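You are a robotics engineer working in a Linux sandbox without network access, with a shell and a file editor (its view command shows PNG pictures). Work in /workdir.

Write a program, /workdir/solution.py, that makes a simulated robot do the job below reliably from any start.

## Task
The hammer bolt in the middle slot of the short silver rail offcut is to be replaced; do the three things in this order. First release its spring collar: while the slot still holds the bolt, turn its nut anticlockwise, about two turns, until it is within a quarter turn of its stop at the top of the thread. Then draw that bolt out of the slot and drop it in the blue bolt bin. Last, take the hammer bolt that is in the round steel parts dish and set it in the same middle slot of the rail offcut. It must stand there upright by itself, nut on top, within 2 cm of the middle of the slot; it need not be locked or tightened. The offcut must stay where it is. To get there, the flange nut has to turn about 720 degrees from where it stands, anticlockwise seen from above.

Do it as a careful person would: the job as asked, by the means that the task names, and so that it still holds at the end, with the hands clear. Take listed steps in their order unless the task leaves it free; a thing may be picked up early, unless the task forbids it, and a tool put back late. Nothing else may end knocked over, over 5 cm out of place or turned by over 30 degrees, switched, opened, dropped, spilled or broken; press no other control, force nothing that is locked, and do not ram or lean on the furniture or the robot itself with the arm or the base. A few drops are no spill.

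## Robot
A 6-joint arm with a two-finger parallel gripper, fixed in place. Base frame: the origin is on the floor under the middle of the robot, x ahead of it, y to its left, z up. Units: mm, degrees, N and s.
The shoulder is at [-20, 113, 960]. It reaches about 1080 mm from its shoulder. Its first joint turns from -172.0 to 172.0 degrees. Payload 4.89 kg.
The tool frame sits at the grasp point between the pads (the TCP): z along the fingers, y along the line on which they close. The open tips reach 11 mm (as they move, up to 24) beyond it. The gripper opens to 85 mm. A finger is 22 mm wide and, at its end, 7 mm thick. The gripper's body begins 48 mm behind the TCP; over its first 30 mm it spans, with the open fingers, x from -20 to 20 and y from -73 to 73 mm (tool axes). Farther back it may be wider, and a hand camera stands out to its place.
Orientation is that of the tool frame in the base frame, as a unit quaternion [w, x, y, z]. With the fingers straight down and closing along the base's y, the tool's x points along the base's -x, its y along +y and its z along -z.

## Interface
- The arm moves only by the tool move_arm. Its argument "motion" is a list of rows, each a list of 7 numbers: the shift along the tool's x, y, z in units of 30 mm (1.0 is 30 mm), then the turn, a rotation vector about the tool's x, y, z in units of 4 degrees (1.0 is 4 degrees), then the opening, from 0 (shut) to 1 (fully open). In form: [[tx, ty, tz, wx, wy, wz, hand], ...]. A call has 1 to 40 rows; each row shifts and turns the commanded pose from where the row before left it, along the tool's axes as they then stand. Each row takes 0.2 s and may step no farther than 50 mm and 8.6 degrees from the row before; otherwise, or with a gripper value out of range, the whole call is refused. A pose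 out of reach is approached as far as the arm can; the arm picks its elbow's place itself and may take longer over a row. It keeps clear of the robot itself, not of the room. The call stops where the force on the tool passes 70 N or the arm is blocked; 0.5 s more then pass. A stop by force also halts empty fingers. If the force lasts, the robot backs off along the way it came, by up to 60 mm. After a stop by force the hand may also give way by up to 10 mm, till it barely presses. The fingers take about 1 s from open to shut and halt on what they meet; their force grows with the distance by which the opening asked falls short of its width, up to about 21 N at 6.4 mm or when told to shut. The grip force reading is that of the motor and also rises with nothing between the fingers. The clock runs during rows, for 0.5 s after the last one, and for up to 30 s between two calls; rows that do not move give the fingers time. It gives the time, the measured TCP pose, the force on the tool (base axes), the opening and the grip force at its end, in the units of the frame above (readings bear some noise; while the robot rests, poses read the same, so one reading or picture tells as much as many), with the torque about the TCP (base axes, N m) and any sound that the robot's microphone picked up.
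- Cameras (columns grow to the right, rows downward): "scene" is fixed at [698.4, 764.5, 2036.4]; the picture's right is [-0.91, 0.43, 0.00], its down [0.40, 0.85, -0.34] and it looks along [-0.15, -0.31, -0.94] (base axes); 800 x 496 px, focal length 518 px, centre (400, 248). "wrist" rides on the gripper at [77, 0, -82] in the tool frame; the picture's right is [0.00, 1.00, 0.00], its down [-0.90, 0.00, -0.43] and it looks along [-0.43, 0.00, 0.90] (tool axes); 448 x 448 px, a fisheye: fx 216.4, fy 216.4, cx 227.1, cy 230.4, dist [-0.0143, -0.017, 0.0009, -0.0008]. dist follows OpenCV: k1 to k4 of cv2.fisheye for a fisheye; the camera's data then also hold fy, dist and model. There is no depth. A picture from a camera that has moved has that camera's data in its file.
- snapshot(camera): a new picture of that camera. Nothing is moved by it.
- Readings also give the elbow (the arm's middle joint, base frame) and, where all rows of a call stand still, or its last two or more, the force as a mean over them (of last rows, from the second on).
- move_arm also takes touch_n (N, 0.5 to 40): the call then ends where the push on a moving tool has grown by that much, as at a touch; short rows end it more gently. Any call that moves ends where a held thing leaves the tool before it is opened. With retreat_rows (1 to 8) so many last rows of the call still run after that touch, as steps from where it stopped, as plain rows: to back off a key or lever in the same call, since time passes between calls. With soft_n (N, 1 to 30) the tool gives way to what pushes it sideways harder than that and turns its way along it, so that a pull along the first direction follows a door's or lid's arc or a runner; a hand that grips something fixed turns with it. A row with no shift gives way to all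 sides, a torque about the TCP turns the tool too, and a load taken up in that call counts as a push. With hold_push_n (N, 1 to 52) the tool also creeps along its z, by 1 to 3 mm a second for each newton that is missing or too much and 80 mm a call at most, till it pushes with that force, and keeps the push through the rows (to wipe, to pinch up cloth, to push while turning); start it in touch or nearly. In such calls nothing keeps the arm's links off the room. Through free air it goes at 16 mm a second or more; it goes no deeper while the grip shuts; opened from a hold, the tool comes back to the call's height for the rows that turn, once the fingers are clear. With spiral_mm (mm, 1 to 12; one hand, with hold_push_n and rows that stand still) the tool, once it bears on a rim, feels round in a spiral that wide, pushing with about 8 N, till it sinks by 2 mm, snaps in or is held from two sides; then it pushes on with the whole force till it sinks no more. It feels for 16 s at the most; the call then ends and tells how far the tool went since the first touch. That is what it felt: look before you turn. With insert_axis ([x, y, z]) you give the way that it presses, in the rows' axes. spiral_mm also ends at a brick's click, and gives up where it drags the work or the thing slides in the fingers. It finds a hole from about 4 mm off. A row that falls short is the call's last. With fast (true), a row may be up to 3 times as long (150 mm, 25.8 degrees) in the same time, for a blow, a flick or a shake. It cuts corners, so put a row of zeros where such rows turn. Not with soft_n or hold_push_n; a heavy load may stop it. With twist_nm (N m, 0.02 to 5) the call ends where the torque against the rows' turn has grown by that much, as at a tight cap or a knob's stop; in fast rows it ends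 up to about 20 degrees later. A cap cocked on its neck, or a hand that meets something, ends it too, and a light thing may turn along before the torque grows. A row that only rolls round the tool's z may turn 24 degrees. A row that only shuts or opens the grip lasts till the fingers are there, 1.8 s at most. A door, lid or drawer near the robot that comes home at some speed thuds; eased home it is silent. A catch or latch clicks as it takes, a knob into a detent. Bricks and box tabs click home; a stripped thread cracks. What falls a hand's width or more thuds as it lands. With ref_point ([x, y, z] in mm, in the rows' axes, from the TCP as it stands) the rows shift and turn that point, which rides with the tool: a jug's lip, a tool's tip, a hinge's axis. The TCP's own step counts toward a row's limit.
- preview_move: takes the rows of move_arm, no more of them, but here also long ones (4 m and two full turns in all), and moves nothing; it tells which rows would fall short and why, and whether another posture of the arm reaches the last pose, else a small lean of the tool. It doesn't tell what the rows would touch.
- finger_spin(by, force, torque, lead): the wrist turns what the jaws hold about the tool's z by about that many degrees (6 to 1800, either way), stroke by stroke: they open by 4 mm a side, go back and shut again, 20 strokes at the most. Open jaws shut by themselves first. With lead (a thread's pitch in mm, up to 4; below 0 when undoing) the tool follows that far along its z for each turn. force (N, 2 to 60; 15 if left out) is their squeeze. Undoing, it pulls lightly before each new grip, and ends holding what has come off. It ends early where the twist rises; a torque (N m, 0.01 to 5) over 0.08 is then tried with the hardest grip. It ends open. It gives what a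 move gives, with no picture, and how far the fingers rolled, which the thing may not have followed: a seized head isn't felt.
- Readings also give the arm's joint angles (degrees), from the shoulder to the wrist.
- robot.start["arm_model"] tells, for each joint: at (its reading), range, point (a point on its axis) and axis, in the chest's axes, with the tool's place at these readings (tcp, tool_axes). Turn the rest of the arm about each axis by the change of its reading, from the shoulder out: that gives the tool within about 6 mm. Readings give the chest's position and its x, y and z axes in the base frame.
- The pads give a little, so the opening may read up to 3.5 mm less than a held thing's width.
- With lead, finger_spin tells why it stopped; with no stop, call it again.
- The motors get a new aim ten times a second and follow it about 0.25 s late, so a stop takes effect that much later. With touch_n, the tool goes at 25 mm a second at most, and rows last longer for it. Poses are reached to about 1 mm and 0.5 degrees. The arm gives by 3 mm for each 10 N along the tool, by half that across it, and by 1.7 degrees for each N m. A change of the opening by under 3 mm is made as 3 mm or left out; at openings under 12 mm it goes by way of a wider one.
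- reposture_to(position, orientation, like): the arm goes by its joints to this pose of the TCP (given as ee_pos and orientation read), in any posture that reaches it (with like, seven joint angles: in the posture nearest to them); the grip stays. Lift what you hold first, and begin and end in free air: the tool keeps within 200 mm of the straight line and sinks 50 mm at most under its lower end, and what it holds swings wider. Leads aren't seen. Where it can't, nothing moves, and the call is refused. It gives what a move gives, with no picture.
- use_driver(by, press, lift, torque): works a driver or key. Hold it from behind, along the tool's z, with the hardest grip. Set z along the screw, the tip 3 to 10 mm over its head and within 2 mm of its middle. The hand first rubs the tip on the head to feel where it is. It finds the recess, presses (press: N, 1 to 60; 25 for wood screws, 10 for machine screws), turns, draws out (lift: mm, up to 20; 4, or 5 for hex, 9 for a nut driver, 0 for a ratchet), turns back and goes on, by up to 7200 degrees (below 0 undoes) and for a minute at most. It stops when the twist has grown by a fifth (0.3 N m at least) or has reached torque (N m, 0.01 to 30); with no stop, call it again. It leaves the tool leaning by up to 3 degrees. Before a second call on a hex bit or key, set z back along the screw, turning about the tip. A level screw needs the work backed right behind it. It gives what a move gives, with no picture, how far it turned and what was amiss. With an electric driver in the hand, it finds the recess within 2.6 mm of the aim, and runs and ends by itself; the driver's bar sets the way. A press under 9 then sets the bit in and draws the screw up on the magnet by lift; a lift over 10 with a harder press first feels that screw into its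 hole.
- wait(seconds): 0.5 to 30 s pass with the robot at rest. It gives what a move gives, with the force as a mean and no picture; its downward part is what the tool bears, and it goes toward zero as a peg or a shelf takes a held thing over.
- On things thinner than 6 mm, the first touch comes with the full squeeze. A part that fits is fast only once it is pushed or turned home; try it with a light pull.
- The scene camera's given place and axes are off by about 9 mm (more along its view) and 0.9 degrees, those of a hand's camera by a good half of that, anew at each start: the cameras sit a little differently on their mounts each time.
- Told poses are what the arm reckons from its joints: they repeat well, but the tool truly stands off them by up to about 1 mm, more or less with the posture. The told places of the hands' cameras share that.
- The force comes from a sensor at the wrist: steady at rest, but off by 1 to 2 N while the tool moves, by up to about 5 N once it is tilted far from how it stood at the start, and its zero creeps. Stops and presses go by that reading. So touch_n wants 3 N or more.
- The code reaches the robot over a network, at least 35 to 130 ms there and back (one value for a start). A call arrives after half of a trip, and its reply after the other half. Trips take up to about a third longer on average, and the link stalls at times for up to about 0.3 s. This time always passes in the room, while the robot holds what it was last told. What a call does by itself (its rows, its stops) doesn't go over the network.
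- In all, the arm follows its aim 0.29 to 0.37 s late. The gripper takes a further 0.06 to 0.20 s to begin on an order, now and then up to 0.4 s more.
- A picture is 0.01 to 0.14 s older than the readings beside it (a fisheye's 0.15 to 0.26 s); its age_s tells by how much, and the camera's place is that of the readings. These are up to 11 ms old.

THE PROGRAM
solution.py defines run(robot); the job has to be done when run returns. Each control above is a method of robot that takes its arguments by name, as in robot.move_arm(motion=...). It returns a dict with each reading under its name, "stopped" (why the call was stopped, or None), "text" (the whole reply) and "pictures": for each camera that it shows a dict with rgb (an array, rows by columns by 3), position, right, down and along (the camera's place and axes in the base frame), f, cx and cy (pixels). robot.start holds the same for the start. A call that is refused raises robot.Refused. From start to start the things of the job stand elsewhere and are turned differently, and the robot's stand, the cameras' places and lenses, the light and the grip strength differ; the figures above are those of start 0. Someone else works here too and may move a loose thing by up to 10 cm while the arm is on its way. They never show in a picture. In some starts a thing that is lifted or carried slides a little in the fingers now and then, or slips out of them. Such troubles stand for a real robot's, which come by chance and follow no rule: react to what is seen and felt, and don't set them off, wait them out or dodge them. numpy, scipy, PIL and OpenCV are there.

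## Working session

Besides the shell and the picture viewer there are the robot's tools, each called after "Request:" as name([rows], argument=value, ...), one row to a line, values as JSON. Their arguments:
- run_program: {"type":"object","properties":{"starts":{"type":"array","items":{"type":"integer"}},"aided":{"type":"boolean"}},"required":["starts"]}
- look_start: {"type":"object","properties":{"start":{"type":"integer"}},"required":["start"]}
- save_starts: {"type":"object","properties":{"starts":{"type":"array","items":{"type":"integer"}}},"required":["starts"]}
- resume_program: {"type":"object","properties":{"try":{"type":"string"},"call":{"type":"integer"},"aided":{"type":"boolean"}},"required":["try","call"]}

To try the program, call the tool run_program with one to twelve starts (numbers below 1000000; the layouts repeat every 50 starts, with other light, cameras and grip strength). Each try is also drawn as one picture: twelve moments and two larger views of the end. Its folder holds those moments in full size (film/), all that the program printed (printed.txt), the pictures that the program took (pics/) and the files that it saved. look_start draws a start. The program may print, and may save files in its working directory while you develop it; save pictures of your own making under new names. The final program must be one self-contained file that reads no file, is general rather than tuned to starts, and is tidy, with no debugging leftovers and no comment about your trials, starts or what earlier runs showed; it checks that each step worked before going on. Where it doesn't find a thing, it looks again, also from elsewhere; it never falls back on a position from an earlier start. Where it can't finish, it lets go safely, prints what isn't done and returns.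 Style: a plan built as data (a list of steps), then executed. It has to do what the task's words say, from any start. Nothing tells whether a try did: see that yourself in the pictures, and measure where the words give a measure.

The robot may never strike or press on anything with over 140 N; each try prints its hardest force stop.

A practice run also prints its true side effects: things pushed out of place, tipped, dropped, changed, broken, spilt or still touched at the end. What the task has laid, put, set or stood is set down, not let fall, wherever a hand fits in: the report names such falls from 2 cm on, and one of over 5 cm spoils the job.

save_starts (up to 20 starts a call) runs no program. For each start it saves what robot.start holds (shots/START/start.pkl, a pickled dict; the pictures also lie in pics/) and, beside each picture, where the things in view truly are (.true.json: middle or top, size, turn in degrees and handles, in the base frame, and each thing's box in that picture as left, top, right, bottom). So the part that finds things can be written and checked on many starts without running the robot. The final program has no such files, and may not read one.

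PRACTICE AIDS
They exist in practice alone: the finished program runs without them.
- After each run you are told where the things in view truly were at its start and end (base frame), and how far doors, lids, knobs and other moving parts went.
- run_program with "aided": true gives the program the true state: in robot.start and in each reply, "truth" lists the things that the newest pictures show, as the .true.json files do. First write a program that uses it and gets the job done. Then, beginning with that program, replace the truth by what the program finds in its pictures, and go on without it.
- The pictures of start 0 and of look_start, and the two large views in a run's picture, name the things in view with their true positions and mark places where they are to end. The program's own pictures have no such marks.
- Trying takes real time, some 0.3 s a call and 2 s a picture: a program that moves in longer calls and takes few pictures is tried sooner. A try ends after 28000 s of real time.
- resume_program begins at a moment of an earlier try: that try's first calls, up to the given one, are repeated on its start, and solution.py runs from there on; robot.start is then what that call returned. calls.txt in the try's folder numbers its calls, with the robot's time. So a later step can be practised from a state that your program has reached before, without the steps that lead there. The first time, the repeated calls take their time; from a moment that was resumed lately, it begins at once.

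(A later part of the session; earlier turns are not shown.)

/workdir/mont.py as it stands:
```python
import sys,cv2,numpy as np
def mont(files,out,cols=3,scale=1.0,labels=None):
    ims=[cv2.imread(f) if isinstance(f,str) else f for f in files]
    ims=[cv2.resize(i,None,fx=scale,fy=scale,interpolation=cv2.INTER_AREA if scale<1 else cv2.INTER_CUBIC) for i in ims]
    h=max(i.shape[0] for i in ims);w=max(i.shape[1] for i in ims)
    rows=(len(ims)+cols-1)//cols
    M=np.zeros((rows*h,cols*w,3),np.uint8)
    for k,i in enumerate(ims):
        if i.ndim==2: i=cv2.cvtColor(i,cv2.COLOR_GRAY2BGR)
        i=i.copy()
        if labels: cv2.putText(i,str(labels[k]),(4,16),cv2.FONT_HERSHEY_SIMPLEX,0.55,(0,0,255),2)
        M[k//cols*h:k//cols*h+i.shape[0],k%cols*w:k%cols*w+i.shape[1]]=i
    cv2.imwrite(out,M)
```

View /workdir/v/m2.png

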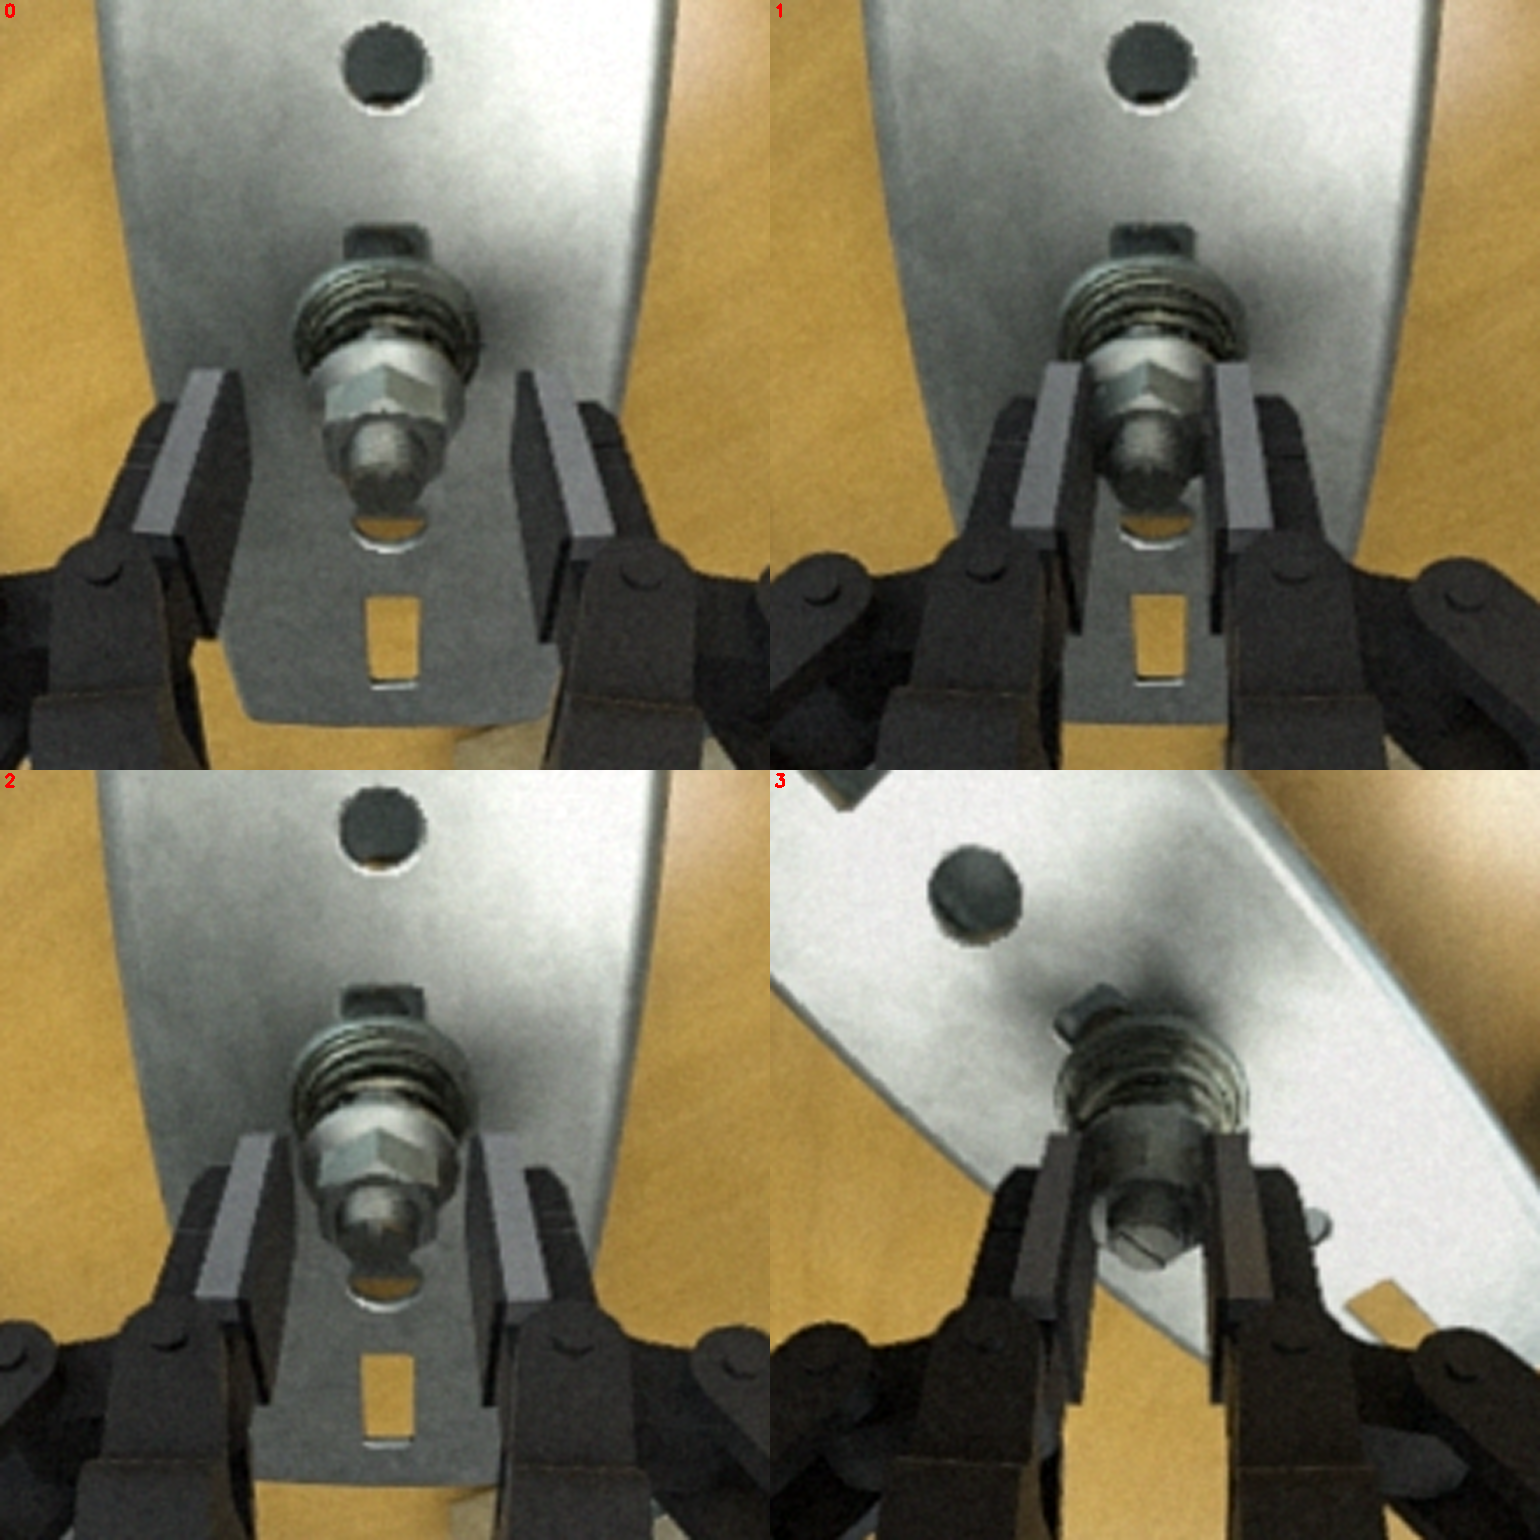

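```bash
cd /workdir; cat > base.py <<'E'
import numpy as np, cv2, pickle
from scipy.spatial.transform import Rotation as Rot

def quat_R(q):
    return Rot.from_quat([q[1],q[2],q[3],q[0]]).as_matrix()
def down(yaw, lean=0.0):
    """fingers down; yaw 0: closing along base y. lean about tool y"""
    return Rot.from_euler('z',yaw,degrees=True).as_matrix()@np.diag([-1.,1,-1])@Rot.from_euler('y',lean,degrees=True).as_matrix()
class Arm:
    def __init__(s,robot):
        s.r=robot; s.last=robot.start; s.hand=s.last['gripper_width']/85 if s.last['finger_force']<5 else 0.0; s.hand=min(1,s.hand); s.log=[]; s.sync()
    def sync(s): s.cp,s.cR=s.p,s.R
    @property
    def p(s): return np.array(s.last['ee_pos'],float)
    @property
    def R(s): return quat_R(s.last['orientation'])
    def show(s,tag):
        l=s.last
        e=np.degrees(Rot.from_matrix(s.R@s.cR.T).as_rotvec())
        print(tag,'t',l['t'],'p',l['ee_pos'],'err',(s.p-s.cp).round(1),e.round(2),'F',l['ft_force'],'M',l['moment'],'w',l['gripper_width'],'ff',l['finger_force'],'j6',l['joint angles'][-1],'stop',l['stopped'])
    def rows(s,p,R,step=40,turn=8,hand=None):
        p0,R0=s.cp,s.cR
        rv=Rot.from_matrix(R0.T@R).as_rotvec()
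        n=int(max(1,np.ceil(np.linalg.norm(p-p0)/step),np.ceil(np.degrees(np.linalg.norm(rv))/turn)))
        out=[]
        for i in range(n):
            Ri=R0@Rot.from_rotvec(rv*i/n).as_matrix()
            out.append([*(Ri.T@(p-p0)/n/30),*(np.degrees(rv)/n/4),s.hand if hand is None else hand])
        return [[float(v) for v in r] for r in out]
    def go(s,p,R=None,step=40,turn=8,hand=None,**kw):
        if hand is not None: s.hand=hand
        p=np.array(p,float);R=s.cR if R is None else R
        rows=s.rows(p,R,step,turn)
        for i in range(0,len(rows),40):
            s.last=s.r.move_arm(motion=rows[i:i+40],**kw)
            if s.last['stopped']: s.sync(); return s.last
        s.cp,s.cR=p,R
        return s.last
    def roll(s,deg,rate=20,**kw):
        n=int(np.ceil(abs(deg)/rate))
        s.last=s.r.move_arm(motion=[[0,0,0,0,0,-deg/n/4,s.hand]]*n,**kw)
        if s.last['stopped']: s.sync()
        else: s.cR=s.cR@Rot.from_euler('z',-deg,degrees=True).as_matrix()
    def grip(s,h,n=1):
        s.hand=h
        s.last=s.r.move_arm(motion=[[0,0,0,0,0,0,h]]*n)
        return s.last
    def snap(s,cam='wrist',tag=''):
        r=s.r.snapshot(camera=cam)
        s.log.append(dict(tag=tag,cam=cam,pic=r['pictures'][cam],state={k:v for k,v in s.last.items() if k!='pictures'},reply={k:v for k,v in r.items() if k!='pictures'}))
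        return r
    def dump(s,name='log.pkl'):
        pickle.dump(s.log,open(name,'wb'))
def tr(a,tag=''):
    r=a.snap(tag=tag)
    print('   ',[(t['name'][:6],t['centre'],t.get('now',t.get('yaw')),t.get('tilt')) for t in r['truth'] if t['name'] in('flange nut','hammer bolt','rail offcut')])
E
cat base.py > solution.py; cat >> solution.py <<'E'
def run(robot):
    a=Arm(robot)
    T=robot.start['truth']
    rail=[t for t in T if t['name']=='rail offcut'][0]
    c=np.array(rail['centre']);c[2]=0
    R=down(59-60)
    a.go(c+[0,0,1100],R,hand=0.45);a.show('above')
    for i in range(3): a.grip(0.45,2);a.show('still')
    a.go(c+[0,0,997],R,step=15);a.show('at')
    for i in range(3): a.grip(0.45,2);a.show('still')
    for k in range(5):
        a.grip(0.0);a.show('grip')
        for j in range(2):
            a.roll(90,15,twist_nm=0.12);a.show('roll')
            if a.last['stopped']: break
        stop=a.last['stopped']
        print(a.last['text']) if stop else None
        tr(a)
        a.grip(0.42);a.show('open')
        if stop: break
        a.roll(-180,24);a.show('back')
        a.go(a.cp+[0,0,0.875])
    tr(a)
    a.go(c+[0,0,1000.5],down(59));a.grip(0.0);a.show('grip');tr(a)
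    for z in (1005,1010,1015,1030,1060):
        a.go(c+[0,0,z],step=3,touch_n=8);a.show('lift');tr(a)
    a.go(c+[0,0,1100]);
    a.go([770,426,1100],down(20));tr(a)
    a.go([770,426,960],step=20);tr(a);a.show('bin')
    a.grip(0.45);print(a.last['text']);tr(a)
    a.go([770,426,1100]);tr(a)
    a.go([420,440,1100],down(0));
    a.go([420,440,925.5],step=20);tr(a)
    a.grip(0.0);a.show('grip');tr(a)
    a.go([420,440,960],step=10);tr(a);a.show('lift')
    a.go([420,440,1060],step=20);tr(a);a.show('lift')
    a.go(c+[0,0,1060],down(59));tr(a);a.show('over')
    a.dump()
E
```

```text
(no output)
```

Request:
run_program(starts=[15], aided=true)

```text
start 15: the program ran to its end; ended at 90 s after 74 calls; force stops 0; side effects: bolt nut is still touched; picture: runs/005_start15/film.png
truly, at the start (base frame, mm): flange nut middle [426.0, 681.0, 975.0], turned to 720.0 degrees (shut 0.0, open 3703.0); hammer bolt middle [426.0, 681.0, 965.0], turned -121.0 degrees; bolt bin middle [770.0, 426.0, 912.0], turned -70.0 degrees; hammer bolt middle [420.0, 440.0, 890.0], turned 0.0 degrees; rail offcut middle [426.0, 681.0, 900.0], turned -121.0 degrees; flange nut middle [420.0, 440.0, 904.0], turned to 0.0 degrees (shut 0.0, open 3703.0); sprung washer middle [420.0, 440.0, 878.0], slid to -0.0 (shut 0.0, open 18.0); steel parts dish middle [420.0, 440.0, 871.0], turned 0.0 degrees; sprung washer middle [426.0, 681.0, 953.0], slid to -0.0 (shut 0.0, open 18.0)
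truly, at the end (base frame, mm): flange nut middle [770.0, 425.0, 894.0], turned to 0.7 degrees (shut 0.0, open 3703.0); hammer bolt middle [770.0, 425.0, 880.0], turned -175.0 degrees; bolt bin middle [770.0, 426.0, 912.0], turned -70.0 degrees; hammer bolt middle [426.0, 682.0, 1024.0], turned 59.0 degrees; rail offcut middle [426.0, 681.0, 900.0], turned -121.0 degrees; flange nut middle [426.0, 682.0, 1038.0], turned to 0.0 degrees (shut 0.0, open 3703.0); sprung washer middle [426.0, 682.0, 1012.0], slid to -0.0 (shut 0.0, open 18.0); steel parts dish middle [420.0, 440.0, 871.0], turned 0.0 degrees; marker pen middle [740.0, 730.0, 859.0], turned 25.0 degrees; ring spanner middle [753.0, 646.0, 854.0], turned 12.0 degrees; slotted rail middle [291.0, 1050.0, 900.0], turned 0.0 degrees
truly, parts that move: flange nut turns from 0 (shut) to 3703 (open) degrees: 720 at the start, 720 to 720 on the way, 720 at the end; flange nut turns from 0 (shut) to 3703 (open) degrees: 0 at the start, 0 to 0 on the way, 0 at the end; sprung washer slides from 0 (shut) to 18 (open) mm: -0 at the start, -0 to -0 on the way, -0 at the end; flange nut turns from 0 (shut) to 3703 (open) degrees: 720 at the start, 543.2 to 720 on the way, 543.2 at the end; flange nut turns from 0 (shut) to 3703 (open) degrees: 453.3 at the start, 363.5 to 453.3 on the way, 363.5 at the end; flange nut turns from 0 (shut) to 3703 (open) degrees: 273.8 at the start, 183.5 to 273.8 on the way, 183.5 at the end; flange nut turns from 0 (shut) to 3703 (open) degrees: 93.4 at the start, 93.4 to 93.4 on the way, 93.4 at the end; flange nut turns from 0 (shut) to 3703 (open) degrees: 3.6 at the start, 0.6 to 3.6 on the way, 0.7 at the end
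inger_force: 0.1
joint angles: [21.6, 49.9, 0.0, 44.8, 94.8, 90.1, 1.6]
elbow: [358.9, 125.9, 1233.9]
joints allow a turn about the tool's z of: [170.0, -170.0]
chest position: [-0.0, -0.1, 960.0]
chest axes: [[1.0, 0.0, 0.0], [0.0, 1.0, 0.0], [0.0, 0.0, 1.0]]
    [('flange', [770.0, 425.0, 894.0], 0.7, None), ('hammer', [770.0, 425.0, 880.0], -175.0, 0), ('hammer', [420.0, 440.0, 890.0], 0.0, 0), ('rail o', [426.0, 681.0, 900.0], -121.0, 0), ('flange', [420.0, 440.0, 904.0], 0.0, None)]
    [('flange', [770.0, 425.0, 894.0], 0.7, None), ('hammer', [770.0, 425.0, 880.0], -175.0, 0), ('hammer', [420.0, 440.0, 890.0], 0.0, 0), ('rail o', [426.0, 681.0, 900.0], -121.0, 0), ('flange', [420.0, 440.0, 904.0], 0.0, None)]
    [('flange', [770.0, 425.0, 894.0], 0.7, None), ('hammer', [770.0, 425.0, 880.0], -175.0, 0), ('hammer', [420.0, 440.0, 890.0], 0.0, 0), ('rail o', [426.0, 681.0, 900.0], -121.0, 0), ('flange', [420.0, 440.0, 904.0], 0.0, None)]
grip t 84.1 p [419.2, 440.2, 925.8] err [-0.8  0.2  0.3] [-0.11 -0.34 -0.11] F [0.0, 0.8, 0.7] M [-0.08, 0.01, 0.02] w 19.6 ff 26.4 j6 37.3 stop None
    [('flange', [770.0, 425.0, 894.0], 0.7, None), ('hammer', [770.0, 425.0, 880.0], -175.0, 0), ('hammer', [420.0, 440.0, 890.0], 0.0, 0), ('rail o', [426.0, 681.0, 900.0], -121.0, 0), ('flange', [420.0, 440.0, 904.0], 0.0, None)]
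    [('flange', [770.0, 425.0, 894.0], 0.7, None), ('hammer', [770.0, 425.0, 880.0], -175.0, 0), ('hammer', [420.0, 440.0, 924.0], 0.0, 0), ('rail o', [426.0, 681.0, 900.0], -121.0, 0), ('flange', [420.0, 440.0, 938.0], 0.0, None)]
lift t 85.8 p [419.2, 439.9, 959.9] err [-0.8 -0.1 -0.1] [-0.11 -0.34 -0.11] F [0.0, 0.6, -0.7] M [-0.09, 0.01, -0.01] w 19.6 ff 26.4 j6 37.3 stop None
    [('flange', [770.0, 425.0, 894.0], 0.7, None), ('hammer', [770.0, 425.0, 880.0], -175.0, 0), ('hammer', [420.0, 440.0, 1024.0], 0.0, 0), ('rail o', [426.0, 681.0, 900.0], -121.0, 0), ('flange', [420.0, 440.0, 1038.0], 0.0, None)]
lift t 87.6 p [419.0, 439.9, 1060.0] err [-1.  -0.1  0. ] [-0.11 -0.34 -0.11] F [-0.5, 0.2, -1.3] M [-0.03, -0.06, -0.02] w 19.6 ff 26.4 j6 37.3 stop None
    [('flange', [770.0, 425.0, 894.0], 0.7, None), ('hammer', [770.0, 425.0, 880.0], -175.0, 0), ('hammer', [426.0, 682.0, 1024.0], 59.0, 1), ('rail o', [426.0, 681.0, 900.0], -121.0, 0), ('flange', [426.0, 682.0, 1038.0], 0.0, None)]
over t 90.1 p [426.0, 681.4, 1059.7] err [ 0.   0.4 -0.3] [-0.26 -0.01 -0.33] F [-0.1, 0.4, -0.7] M [-0.07, -0.02, 0.0] w 19.6 ff 26.7 j6 -6.8 stop None
```

```bash
cd /workdir; d=$(ls -d runs/* | tail -1); cut -c1-330 $d/printed.txt | grep -v "^chest\|^elbow\|^joint"; tail -5 $d/calls.txt;  python3 - <<E
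from mont import *
import pickle,glob
L=pickle.load(open('$d/log.pkl','rb'))
mont([l['pic']['rgb'][170:330,140:300,::-1] for l in L],'v/m2.png',5,2.4,list(range(len(L))))
E
```

```text
above t 2.5 p [425.9, 681.2, 1100.2] err [-0.1  0.2  0.2] [ 0.12  0.11 -0.03] F [0.1, 0.3, -0.2] M [-0.04, 0.0, 0.01] w 38.4 ff 0.1 j6 52.7 stop None
still t 3.7 p [425.8, 680.8, 1100.2] err [-0.2 -0.2  0.2] [ 0.23  0.11 -0.03] F [0.3, 0.2, -0.2] M [-0.02, 0.05, 0.0] w 38.4 ff 0.0 j6 52.7 stop None
still t 4.8 p [425.8, 680.8, 1100.2] err [-0.2 -0.2  0.2] [ 0.23  0.11 -0.03] F [0.0, 0.5, -0.2] M [-0.06, 0.01, 0.0] w 38.4 ff 0.0 j6 52.7 stop None
still t 6.0 p [425.8, 680.8, 1100.2] err [-0.2 -0.2  0.2] [ 0.23  0.11 -0.03] F [0.1, 0.3, 0.0] M [-0.04, 0.02, 0.01] w 38.4 ff 0.0 j6 52.7 stop None
at t 8.1 p [426.3, 681.2, 997.5] err [0.3 0.2 0.5] [ 0.23  0.11 -0.03] F [-0.4, 0.4, 0.5] M [-0.06, -0.06, 0.01] w 38.4 ff 0.0 j6 52.7 stop None
still t 9.2 p [426.4, 681.3, 997.7] err [0.4 0.3 0.7] [ 0.23  0.11 -0.03] F [-0.4, 0.7, 0.5] M [-0.1, -0.05, 0.01] w 38.4 ff 0.1 j6 52.7 stop None
still t 10.4 p [426.4, 681.3, 997.7] err [0.4 0.3 0.7] [ 0.23  0.11 -0.03] F [-0.6, 0.4, 0.7] M [-0.07, -0.08, 0.01] w 38.4 ff 0.0 j6 52.7 stop None
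still t 11.5 p [426.4, 681.3, 997.7] err [0.4 0.3 0.7] [ 0.23  0.11 -0.03] F [-0.3, 0.6, 0.8] M [-0.09, -0.04, 0.01] w 38.4 ff 0.1 j6 52.7 stop None
grip t 13.1 p [426.4, 681.3, 997.7] err [0.4 0.3 0.7] [ 0.23  0.11 -0.03] F [-0.6, 0.7, 0.4] M [-0.1, -0.08, 0.01] w 17.6 ff 26.7 j6 52.7 stop None
roll t 15.1 p [426.6, 681.5, 997.7] err [0.6 0.5 0.7] [ 0.    0.32 -0.21] F [-0.1, 0.4, 0.2] M [-0.07, 0.02, -0.02] w 17.6 ff 26.6 j6 -37.1 stop None
roll t 17.0 p [426.4, 681.5, 997.7] err [0.4 0.5 0.7] [-0.23  0.12 -0.26] F [0.4, 0.2, 0.2] M [-0.02, 0.07, -0.02] w 17.6 ff 26.9 j6 -126.9 stop None
    [('flange', [426.0, 681.0, 976.0], 543.3, None), ('hammer', [426.0, 681.0, 965.0], -118.0, 0), ('hammer', [420.0, 440.0, 890.0], 0.0, 0), ('rail o', [426.0, 681.0, 900.0], -121.0, 0), ('flange', [420.0, 440.0, 904.0], 0.0, None)]
open t 18.4 p [426.5, 681.5, 997.7] err [0.5 0.5 0.7] [-0.23  0.12  0.2 ] F [0.7, 0.0, 0.3] M [0.0, 0.1, 0.01] w 36.0 ff 0.0 j6 -127.4 stop None
back t 20.7 p [426.3, 681.2, 997.3] err [0.3 0.2 0.3] [ 0.11 -0.12 -0.26] F [0.1, 0.5, 0.2] M [-0.07, 0.02, 0.01] w 36.0 ff 0.2 j6 53.0 stop None
grip t 23.2 p [426.2, 681.2, 998.5] err [0.2 0.2 0.6] [ 0.11 -0.12 -0.15] F [-0.3, 0.1, 0.7] M [-0.04, -0.05, 0.01] w 18.0 ff 26.9 j6 52.9 stop None
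roll t 25.5 p [426.3, 681.0, 998.5] err [0.3 0.  0.6] [ 0.08 -0.08  0.03] F [0.4, 0.8, 0.5] M [-0.11, 0.06, -0.02] w 18.0 ff 27.1 j6 -37.3 stop None
roll t 27.5 p [426.4, 681.2, 998.5] err [0.4 0.2 0.6] [ 0.    0.   -0.26] F [0.2, -0.1, 0.3] M [-0.01, 0.04, -0.03] w 18.0 ff 26.5 j6 -127.1 stop None
    [('flange', [426.0, 681.0, 977.0], 363.5, None), ('hammer', [426.0, 681.0, 965.0], -118.0, 0), ('hammer', [420.0, 440.0, 890.0], 0.0, 0), ('rail o', [426.0, 681.0, 900.0], -121.0, 0), ('flange', [420.0, 440.0, 904.0], 0.0, None)]
open t 28.9 p [426.4, 681.2, 998.5] err [0.4 0.2 0.6] [ 0.    0.11 -0.26] F [0.2, 0.1, 0.1] M [-0.04, 0.03, 0.0] w 36.0 ff 0.2 j6 -127.1 stop None
back t 31.2 p [426.5, 681.1, 998.5] err [0.5 0.1 0.6] [-0.12 -0.23 -0.15] F [0.0, 0.3, 0.3] M [-0.05, 0.0, 0.01] w 36.0 ff 0.0 j6 52.9 stop None
grip t 33.7 p [426.6, 681.0, 999.1] err [0.6 0.  0.4] [-0.12 -0.23  0.08] F [-0.5, 0.1, 0.3] M [-0.02, -0.06, -0.01] w 18.0 ff 26.9 j6 52.7 stop None
roll t 35.6 p [426.4, 681.4, 999.2] err [0.4 0.4 0.5] [-0.16  0.   -0.13] F [-0.2, 0.7, 0.4] M [-0.07, 0.01, -0.03] w 18.0 ff 27.0 j6 -37.1 stop None
roll t 37.6 p [425.7, 681.2, 999.6] err [-0.3  0.2  0.9] [-0.11  0.12  0.08] F [-0.6, -0.4, 0.4] M [0.02, -0.01, -0.04] w 18.0 ff 26.8 j6 -127.3 stop None
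    [('flange', [426.0, 681.0, 978.0], 183.5, None), ('hammer', [426.0, 681.0, 965.0], -118.0, 0), ('hammer', [420.0, 440.0, 890.0], 0.0, 0), ('rail o', [426.0, 681.0, 900.0], -121.0, 0), ('flange', [420.0, 440.0, 904.0], 0.0, None)]
open t 39.0 p [425.7, 681.2, 999.6] err [-0.3  0.2  0.9] [-0.11  0.12  0.08] F [-0.2, -0.1, 0.5] M [0.01, -0.03, -0.01] w 36.0 ff 0.2 j6 -127.4 stop None
back t 41.3 p [425.6, 681.0, 999.2] err [-0.4  0.   0.5] [-0.   -0.23 -0.15] F [0.0, -0.1, 0.5] M [0.0, 0.0, -0.01] w 36.0 ff 0.0 j6 53.1 stop None
grip t 43.8 p [425.8, 680.9, 1000.1] err [-0.2 -0.1  0.5] [-0.   -0.23 -0.15] F [-0.6, -0.3, 0.6] M [-0.03, -0.07, 0.0] w 18.0 ff 26.9 j6 52.9 stop None
roll t 45.7 p [426.6, 681.3, 1000.1] err [0.6 0.3 0.5] [ 0.24 -0.08  0.03] F [-0.2, 0.3, 0.0] M [-0.03, -0.08, -0.02] w 18.0 ff 26.9 j6 -37.4 stop None
roll t 47.7 p [426.5, 681.0, 1000.1] err [0.5 0.  0.5] [ 0.11 -0.   -0.15] F [0.5, -1.3, 0.9] M [-0.11, -0.15, -0.01] w 18.0 ff 26.6 j6 -127.2 stop None
    [('flange', [426.0, 681.0, 979.0], 3.6, None), ('hammer', [426.0, 681.0, 965.0], -118.0, 0), ('hammer', [420.0, 440.0, 890.0], 0.0, 0), ('rail o', [426.0, 681.0, 900.0], -121.0, 0), ('flange', [420.0, 440.0, 904.0], 0.0, None)]
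open t 49.1 p [426.1, 681.4, 1000.3] err [0.1 0.4 0.7] [ 0.    0.   -0.15] F [-0.2, 0.5, 0.6] M [-0.09, -0.02, 0.01] w 36.0 ff 0.0 j6 -127.1 stop None
back t 51.4 p [426.1, 681.3, 1000.3] err [0.1 0.3 0.7] [-0.12 -0.11 -0.03] F [0.4, 1.1, 0.5] M [-0.16, 0.05, 0.0] w 36.0 ff 0.0 j6 52.8 stop None
grip t 53.7 p [425.9, 680.8, 1001.3] err [-0.1 -0.2  0.8] [-0.12 -0.11  0.2 ] F [-0.1, 0.1, 0.3] M [-0.06, -0.02, 0.01] w 18.0 ff 26.3 j6 52.6 stop None
roll t 54.7 p [426.0, 680.9, 1001.3] err [0. 0. 0.] [0. 0. 0.] F [-1.1, 1.2, 0.4] M [-0.14, -0.1, 0.03] w 19.6 ff 27.3 j6 46.2 stop stopped in row 3: the torque grew by the amount asked; the commanded pose is now the measured one
t: 54.7
ee_pos: [426.0, 680.9, 1001.3]
orientation: [0.001, -0.049, 0.999, -0.001]
ft_force: [-1.1, 1.2, 0.4]
moment: [-0.14, -0.1, 0.03]
gripper_width: 19.6
finger_force: 27.3
stopped in row 3: the torque grew by the amount asked; the commanded pose is now the measured one
    [('flange', [426.0, 681.0, 979.0], 1.9, None), ('hammer', [426.0, 681.0, 965.0], -125.0, 0), ('hammer', [420.0, 440.0, 890.0], 0.0, 0), ('rail o', [426.0, 681.0, 900.0], -121.0, 0), ('flange', [420.0, 440.0, 904.0], 0.0, None)]
open t 56.1 p [426.0, 680.9, 1001.2] err [ 0.   0.  -0.1] [ 0.   -0.   -0.11] F [-0.7, 0.9, 0.4] M [-0.16, -0.11, 0.0] w 35.6 ff 0.0 j6 46.3 stop None
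    [('flange', [426.0, 681.0, 979.0], 2.0, None), ('hammer', [426.0, 681.0, 965.0], -125.0, 0), ('hammer', [420.0, 440.0, 890.0], 0.0, 0), ('rail o', [426.0, 681.0, 900.0], -121.0, 0), ('flange', [420.0, 440.0, 904.0], 0.0, None)]
grip t 59.8 p [425.9, 680.8, 1001.0] err [-0.1 -0.2  0.5] [ 0.06 -0.1  -0.33] F [-0.5, 0.4, 0.4] M [-0.07, 0.0, 0.01] w 18.0 ff 26.6 j6 -6.9 stop None
    [('flange', [426.0, 681.0, 979.0], 0.7, None), ('hammer', [426.0, 681.0, 965.0], -119.0, 0), ('hammer', [420.0, 440.0, 890.0], 0.0, 0), ('rail o', [426.0, 681.0, 900.0], -121.0, 0), ('flange', [420.0, 440.0, 904.0], 0.0, None)]
lift t 61.0 p [426.2, 681.1, 1005.0] err [0.2 0.1 0. ] [ 0.06 -0.1  -0.33] F [-0.3, -0.3, -0.9] M [0.03, -0.03, -0.01] w 18.0 ff 26.3 j6 -6.9 stop None
    [('flange', [426.0, 681.0, 983.0], 0.7, None), ('hammer', [426.0, 681.0, 969.0], -119.0, 0), ('hammer', [420.0, 440.0, 890.0], 0.0, 0), ('rail o', [426.0, 681.0, 900.0], -121.0, 0), ('flange', [420.0, 440.0, 904.0], 0.0, None)]
lift t 62.3 p [426.2, 681.0, 1009.9] err [ 0.2  0.  -0.1] [ 0.06 -0.1  -0.33] F [0.2, 0.1, -0.9] M [-0.02, 0.04, 0.0] w 18.0 ff 27.1 j6 -6.9 stop None
    [('flange', [426.0, 681.0, 988.0], 0.7, None), ('hammer', [426.0, 681.0, 974.0], -119.0, 0), ('hammer', [420.0, 440.0, 890.0], 0.0, 0), ('rail o', [426.0, 681.0, 900.0], -121.0, 0), ('flange', [420.0, 440.0, 904.0], 0.0, None)]
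lift t 63.5 p [426.2, 681.2, 1015.1] err [0.2 0.2 0.1] [ 0.06 -0.1  -0.33] F [-0.1, 0.8, -1.2] M [-0.12, -0.02, -0.01] w 18.0 ff 27.0 j6 -6.9 stop None
    [('flange', [426.0, 681.0, 993.0], 0.7, None), ('hammer', [426.0, 681.0, 979.0], -119.0, 0), ('hammer', [420.0, 440.0, 890.0], 0.0, 0), ('rail o', [426.0, 681.0, 900.0], -121.0, 0), ('flange', [420.0, 440.0, 904.0], 0.0, None)]
lift t 65.3 p [426.3, 681.2, 1030.0] err [0.3 0.2 0. ] [ 0.06 -0.1  -0.33] F [-0.5, 0.0, -0.7] M [-0.01, -0.06, -0.01] w 18.0 ff 26.8 j6 -6.9 stop None
    [('flange', [426.0, 681.0, 1008.0], 0.7, None), ('hammer', [426.0, 681.0, 994.0], -119.0, 0), ('hammer', [420.0, 440.0, 890.0], 0.0, 0), ('rail o', [426.0, 681.0, 900.0], -121.0, 0), ('flange', [420.0, 440.0, 904.0], 0.0, None)]
lift t 68.1 p [426.2, 681.3, 1059.7] err [ 0.2  0.3 -0.3] [ 0.06 -0.1  -0.33] F [-0.5, -0.2, -1.3] M [0.02, -0.07, -0.01] w 18.0 ff 26.7 j6 -6.9 stop None
    [('flange', [426.0, 681.0, 1038.0], 0.7, None), ('hammer', [426.0, 681.0, 1024.0], -119.0, 0), ('hammer', [420.0, 440.0, 890.0], 0.0, 0), ('rail o', [426.0, 681.0, 900.0], -121.0, 0), ('flange', [420.0, 440.0, 904.0], 0.0, None)]
    [('flange', [770.0, 424.0, 1078.0], 0.7, None), ('hammer', [770.0, 424.0, 1064.0], -158.0, 0), ('hammer', [420.0, 440.0, 890.0], 0.0, 0), ('rail o', [426.0, 681.0, 900.0], -121.0, 0), ('flange', [420.0, 440.0, 904.0], 0.0, None)]
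    [('flange', [769.0, 425.0, 938.0], 0.7, None), ('hammer', [769.0, 425.0, 924.0], -158.0, 0), ('hammer', [420.0, 440.0, 890.0], 0.0, 0), ('rail o', [426.0, 681.0, 900.0], -121.0, 0), ('flange', [420.0, 440.0, 904.0], 0.0, None)]
bin t 74.3 p [768.9, 425.3, 960.2] err [-1.1 -0.7  0.2] [-0.07 -0.25  0.04] F [0.3, -0.2, -0.8] M [0.01, 0.04, 0.01] w 18.0 ff 26.9 j6 1.7 stop None
t: 75.9
ee_pos: [769.6, 424.6, 960.1]
orientation: [0.001, -0.174, 0.985, -0.001]
ft_force: [-0.5, 0.3, 0.5]
mean force: [-0.26, 0.29, 0.21]
moment: [-0.05, -0.06, 0.01]
gripper_width: 38.0
finger_force: 0.1
    [('flange', [770.0, 425.0, 894.0], 0.7, None), ('hammer', [770.0, 425.0, 880.0], -175.0, 0), ('hammer', [420.0, 440.0, 890.0], 0.0, 0), ('rail o', [426.0, 681.0, 900.0], -121.0, 0), ('flange', [420.0, 440.0, 904.0], 0.0, None)]
    [('flange', [770.0, 425.0, 894.0], 0.7, None), ('hammer', [770.0, 425.0, 880.0], -175.0, 0), ('hammer', [420.0, 440.0, 890.0], 0.0, 0), ('rail o', [426.0, 681.0, 900.0], -121.0, 0), ('flange', [420.0, 440.0, 904.0], 0.0, None)]
    [('flange', [770.0, 425.0, 894.0], 0.7, None), ('hammer', [770.0, 425.0, 880.0], -175.0, 0), ('hammer', [420.0, 440.0, 890.0], 0.0, 0), ('rail o', [426.0, 681.0, 900.0], -121.0, 0), ('flange', [420.0, 440.0, 904.0], 0.0, None)]
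grip t 84.1 p [419.2, 440.2, 925.8] err [-0.8  0.2  0.3] [-0.11 -0.34 -0.11] F [0.0, 0.8, 0.7] M [-0.08, 0.01, 0.02] w 19.6 ff 26.4 j6 37.3 stop None
    [('flange', [770.0, 425.0, 894.0], 0.7, None), ('hammer', [770.0, 425.0, 880.0], -175.0, 0), ('hammer', [420.0, 440.0, 890.0], 0.0, 0), ('rail o', [426.0, 681.0, 900.0], -121.0, 0), ('flange', [420.0, 440.0, 904.0], 0.0, None)]
    [('flange', [770.0, 425.0, 894.0], 0.7, None), ('hammer', [770.0, 425.0, 880.0], -175.0, 0), ('hammer', [420.0, 440.0, 924.0], 0.0, 0), ('rail o', [426.0, 681.0, 900.0], -121.0, 0), ('flange', [420.0, 440.0, 938.0], 0.0, None)]
lift t 85.8 p [419.2, 439.9, 959.9] err [-0.8 -0.1 -0.1] [-0.11 -0.34 -0.11] F [0.0, 0.6, -0.7] M [-0.09, 0.01, -0.01] w 19.6 ff 26.4 j6 37.3 stop None
    [('flange', [770.0, 425.0, 894.0], 0.7, None), ('hammer', [770.0, 425.0, 880.0], -175.0, 0), ('hammer', [420.0, 440.0, 1024.0], 0.0, 0), ('rail o', [426.0, 681.0, 900.0], -121.0, 0), ('flange', [420.0, 440.0, 1038.0], 0.0, None)]
lift t 87.6 p [419.0, 439.9, 1060.0] err [-1.  -0.1  0. ] [-0.11 -0.34 -0.11] F [-0.5, 0.2, -1.3] M [-0.03, -0.06, -0.02] w 19.6 ff 26.4 j6 37.3 stop None
    [('flange', [770.0, 425.0, 894.0], 0.7, None), ('hammer', [770.0, 425.0, 880.0], -175.0, 0), ('hammer', [426.0, 682.0, 1024.0], 59.0, 1), ('rail o', [426.0, 681.0, 900.0], -121.0, 0), ('flange', [426.0, 682.0, 1038.0], 0.0, None)]
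over t 90.1 p [426.0, 681.4, 1059.7] err [ 0.   0.4 -0.3] [-0.26 -0.01 -0.33] F [-0.1, 0.4, -0.7] M [-0.07, -0.02, 0.0] w 19.6 ff 26.7 j6 -6.8 stop None
70 85.8 s snapshot
71 87.6 s move_arm
72 87.8 s snapshot
73 90.1 s move_arm
74 90.2 s snapshot
```

View /workdir/v/m2.png

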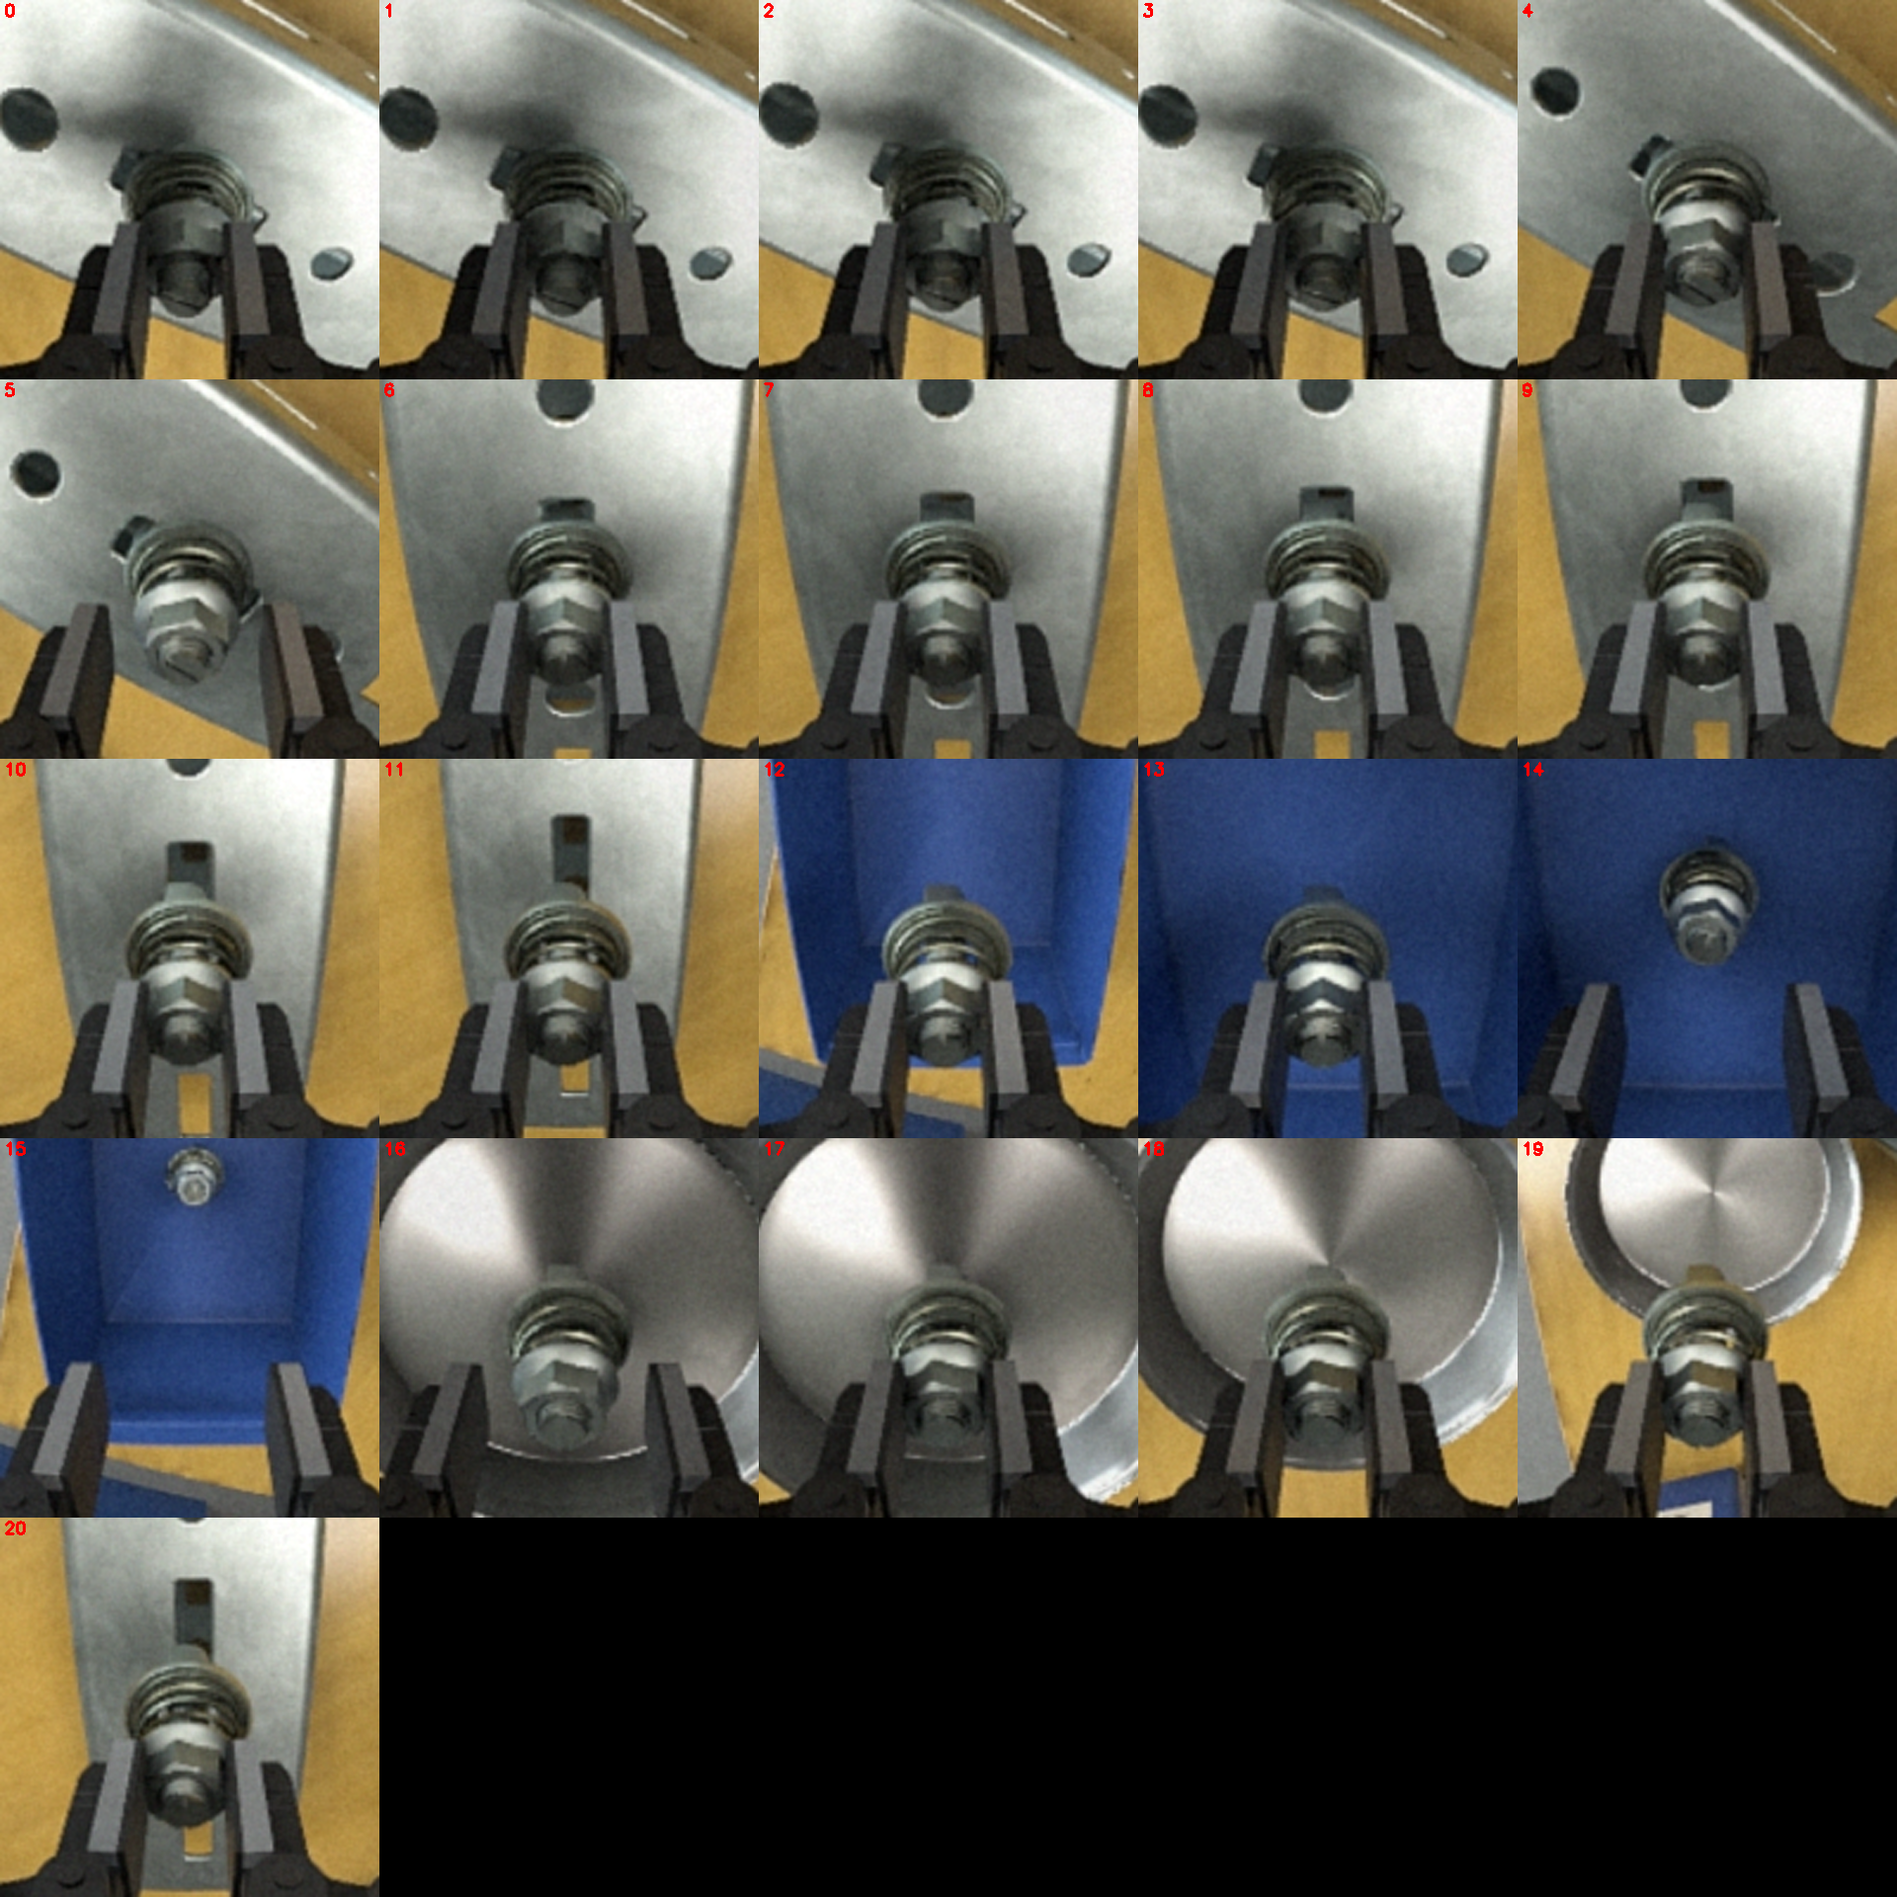

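```bash
cd /workdir; cat > geo.py <<'E'
import numpy as np, cv2
def project(c,P):
    d=np.asarray(P,float)-c['position']
    x,y,z=d@c['right'],d@c['down'],d@c['along']
    if c.get('model')=='fisheye':
        r=np.hypot(x,y)+1e-9; t=np.arctan2(r,z); k=c['dist']
        td=t*(1+k[0]*t**2+k[1]*t**4+k[2]*t**6+k[3]*t**8)
        return np.stack([c['cx']+c['f']*td*x/r,c['cy']+c['fy']*td*y/r],-1)
    return np.stack([c['cx']+c['f']*x/z,c['cy']+c['f']*y/z],-1)
def ortho(c,centre,yaw,z,w,h,res):
    u=np.array([np.cos(np.radians(yaw)),np.sin(np.radians(yaw)),0]);v=np.array([-u[1],u[0],0])
    a=(np.arange(int(w/res))+.5)*res-w/2;b=(np.arange(int(h/res))+.5)*res-h/2
    P=np.array([centre[0],centre[1],z])+a[None,:,None]*u-b[:,None,None]*v
    q=project(c,P).astype(np.float32)
    return cv2.remap(c['rgb'],q[...,0],q[...,1],cv2.INTER_CUBIC)
E
python3 - <<'E'
from mont import *
from geo import *
import pickle
L=pickle.load(open('runs/003_start15/log.pkl','rb'))
L5=pickle.load(open('runs/005_start15/log.pkl','rb'))
ims=[]
for l in [L[0],L[1],L[2],L5[11]]:
    im=ortho(l['pic'],(426,681),-121,950,360,130,0.25)[:,:,::-1].copy()
    for x in range(-170,171,10): cv2.line(im,(720+4*x,0),(720+4*x,20 if x%50 else 520),(0,0,255),1)
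    for y in range(-60,61,10): cv2.line(im,(0,260+4*y),(20 if y%50 else 1440,260+4*y),(0,0,255),1)
    ims.append(im)
mont(ims,'v/m2.png',1,0.9)
E
cat base.py > solution.py; cat >> solution.py <<'E'
def run(robot):
    a=Arm(robot)
    c=np.array([426,681,0.]);R=down(59)
    v=R[:,1]
    for dy,da in ((3,0),(1.5,0),(0,8),(0,5),(0,3),(0.7,0),(0,0)):
        p=c+v*dy
        a.go(p+[0,0,1018],down(59+da),step=15);a.show('pre')
        a.go(p+[0,0,1004],step=1.5,touch_n=4);a.show(f'in {dy} {da}');tr(a)
        a.go(p+[0,0,1018],step=5)
    a.go(c+[0,0,990],step=1.5,touch_n=4);a.show('in');tr(a)
    a.grip(0.45);tr(a)
    a.go(c+[0,0,1060],step=15);tr(a)
    a.dump()
E
```

```text
(no output)
```

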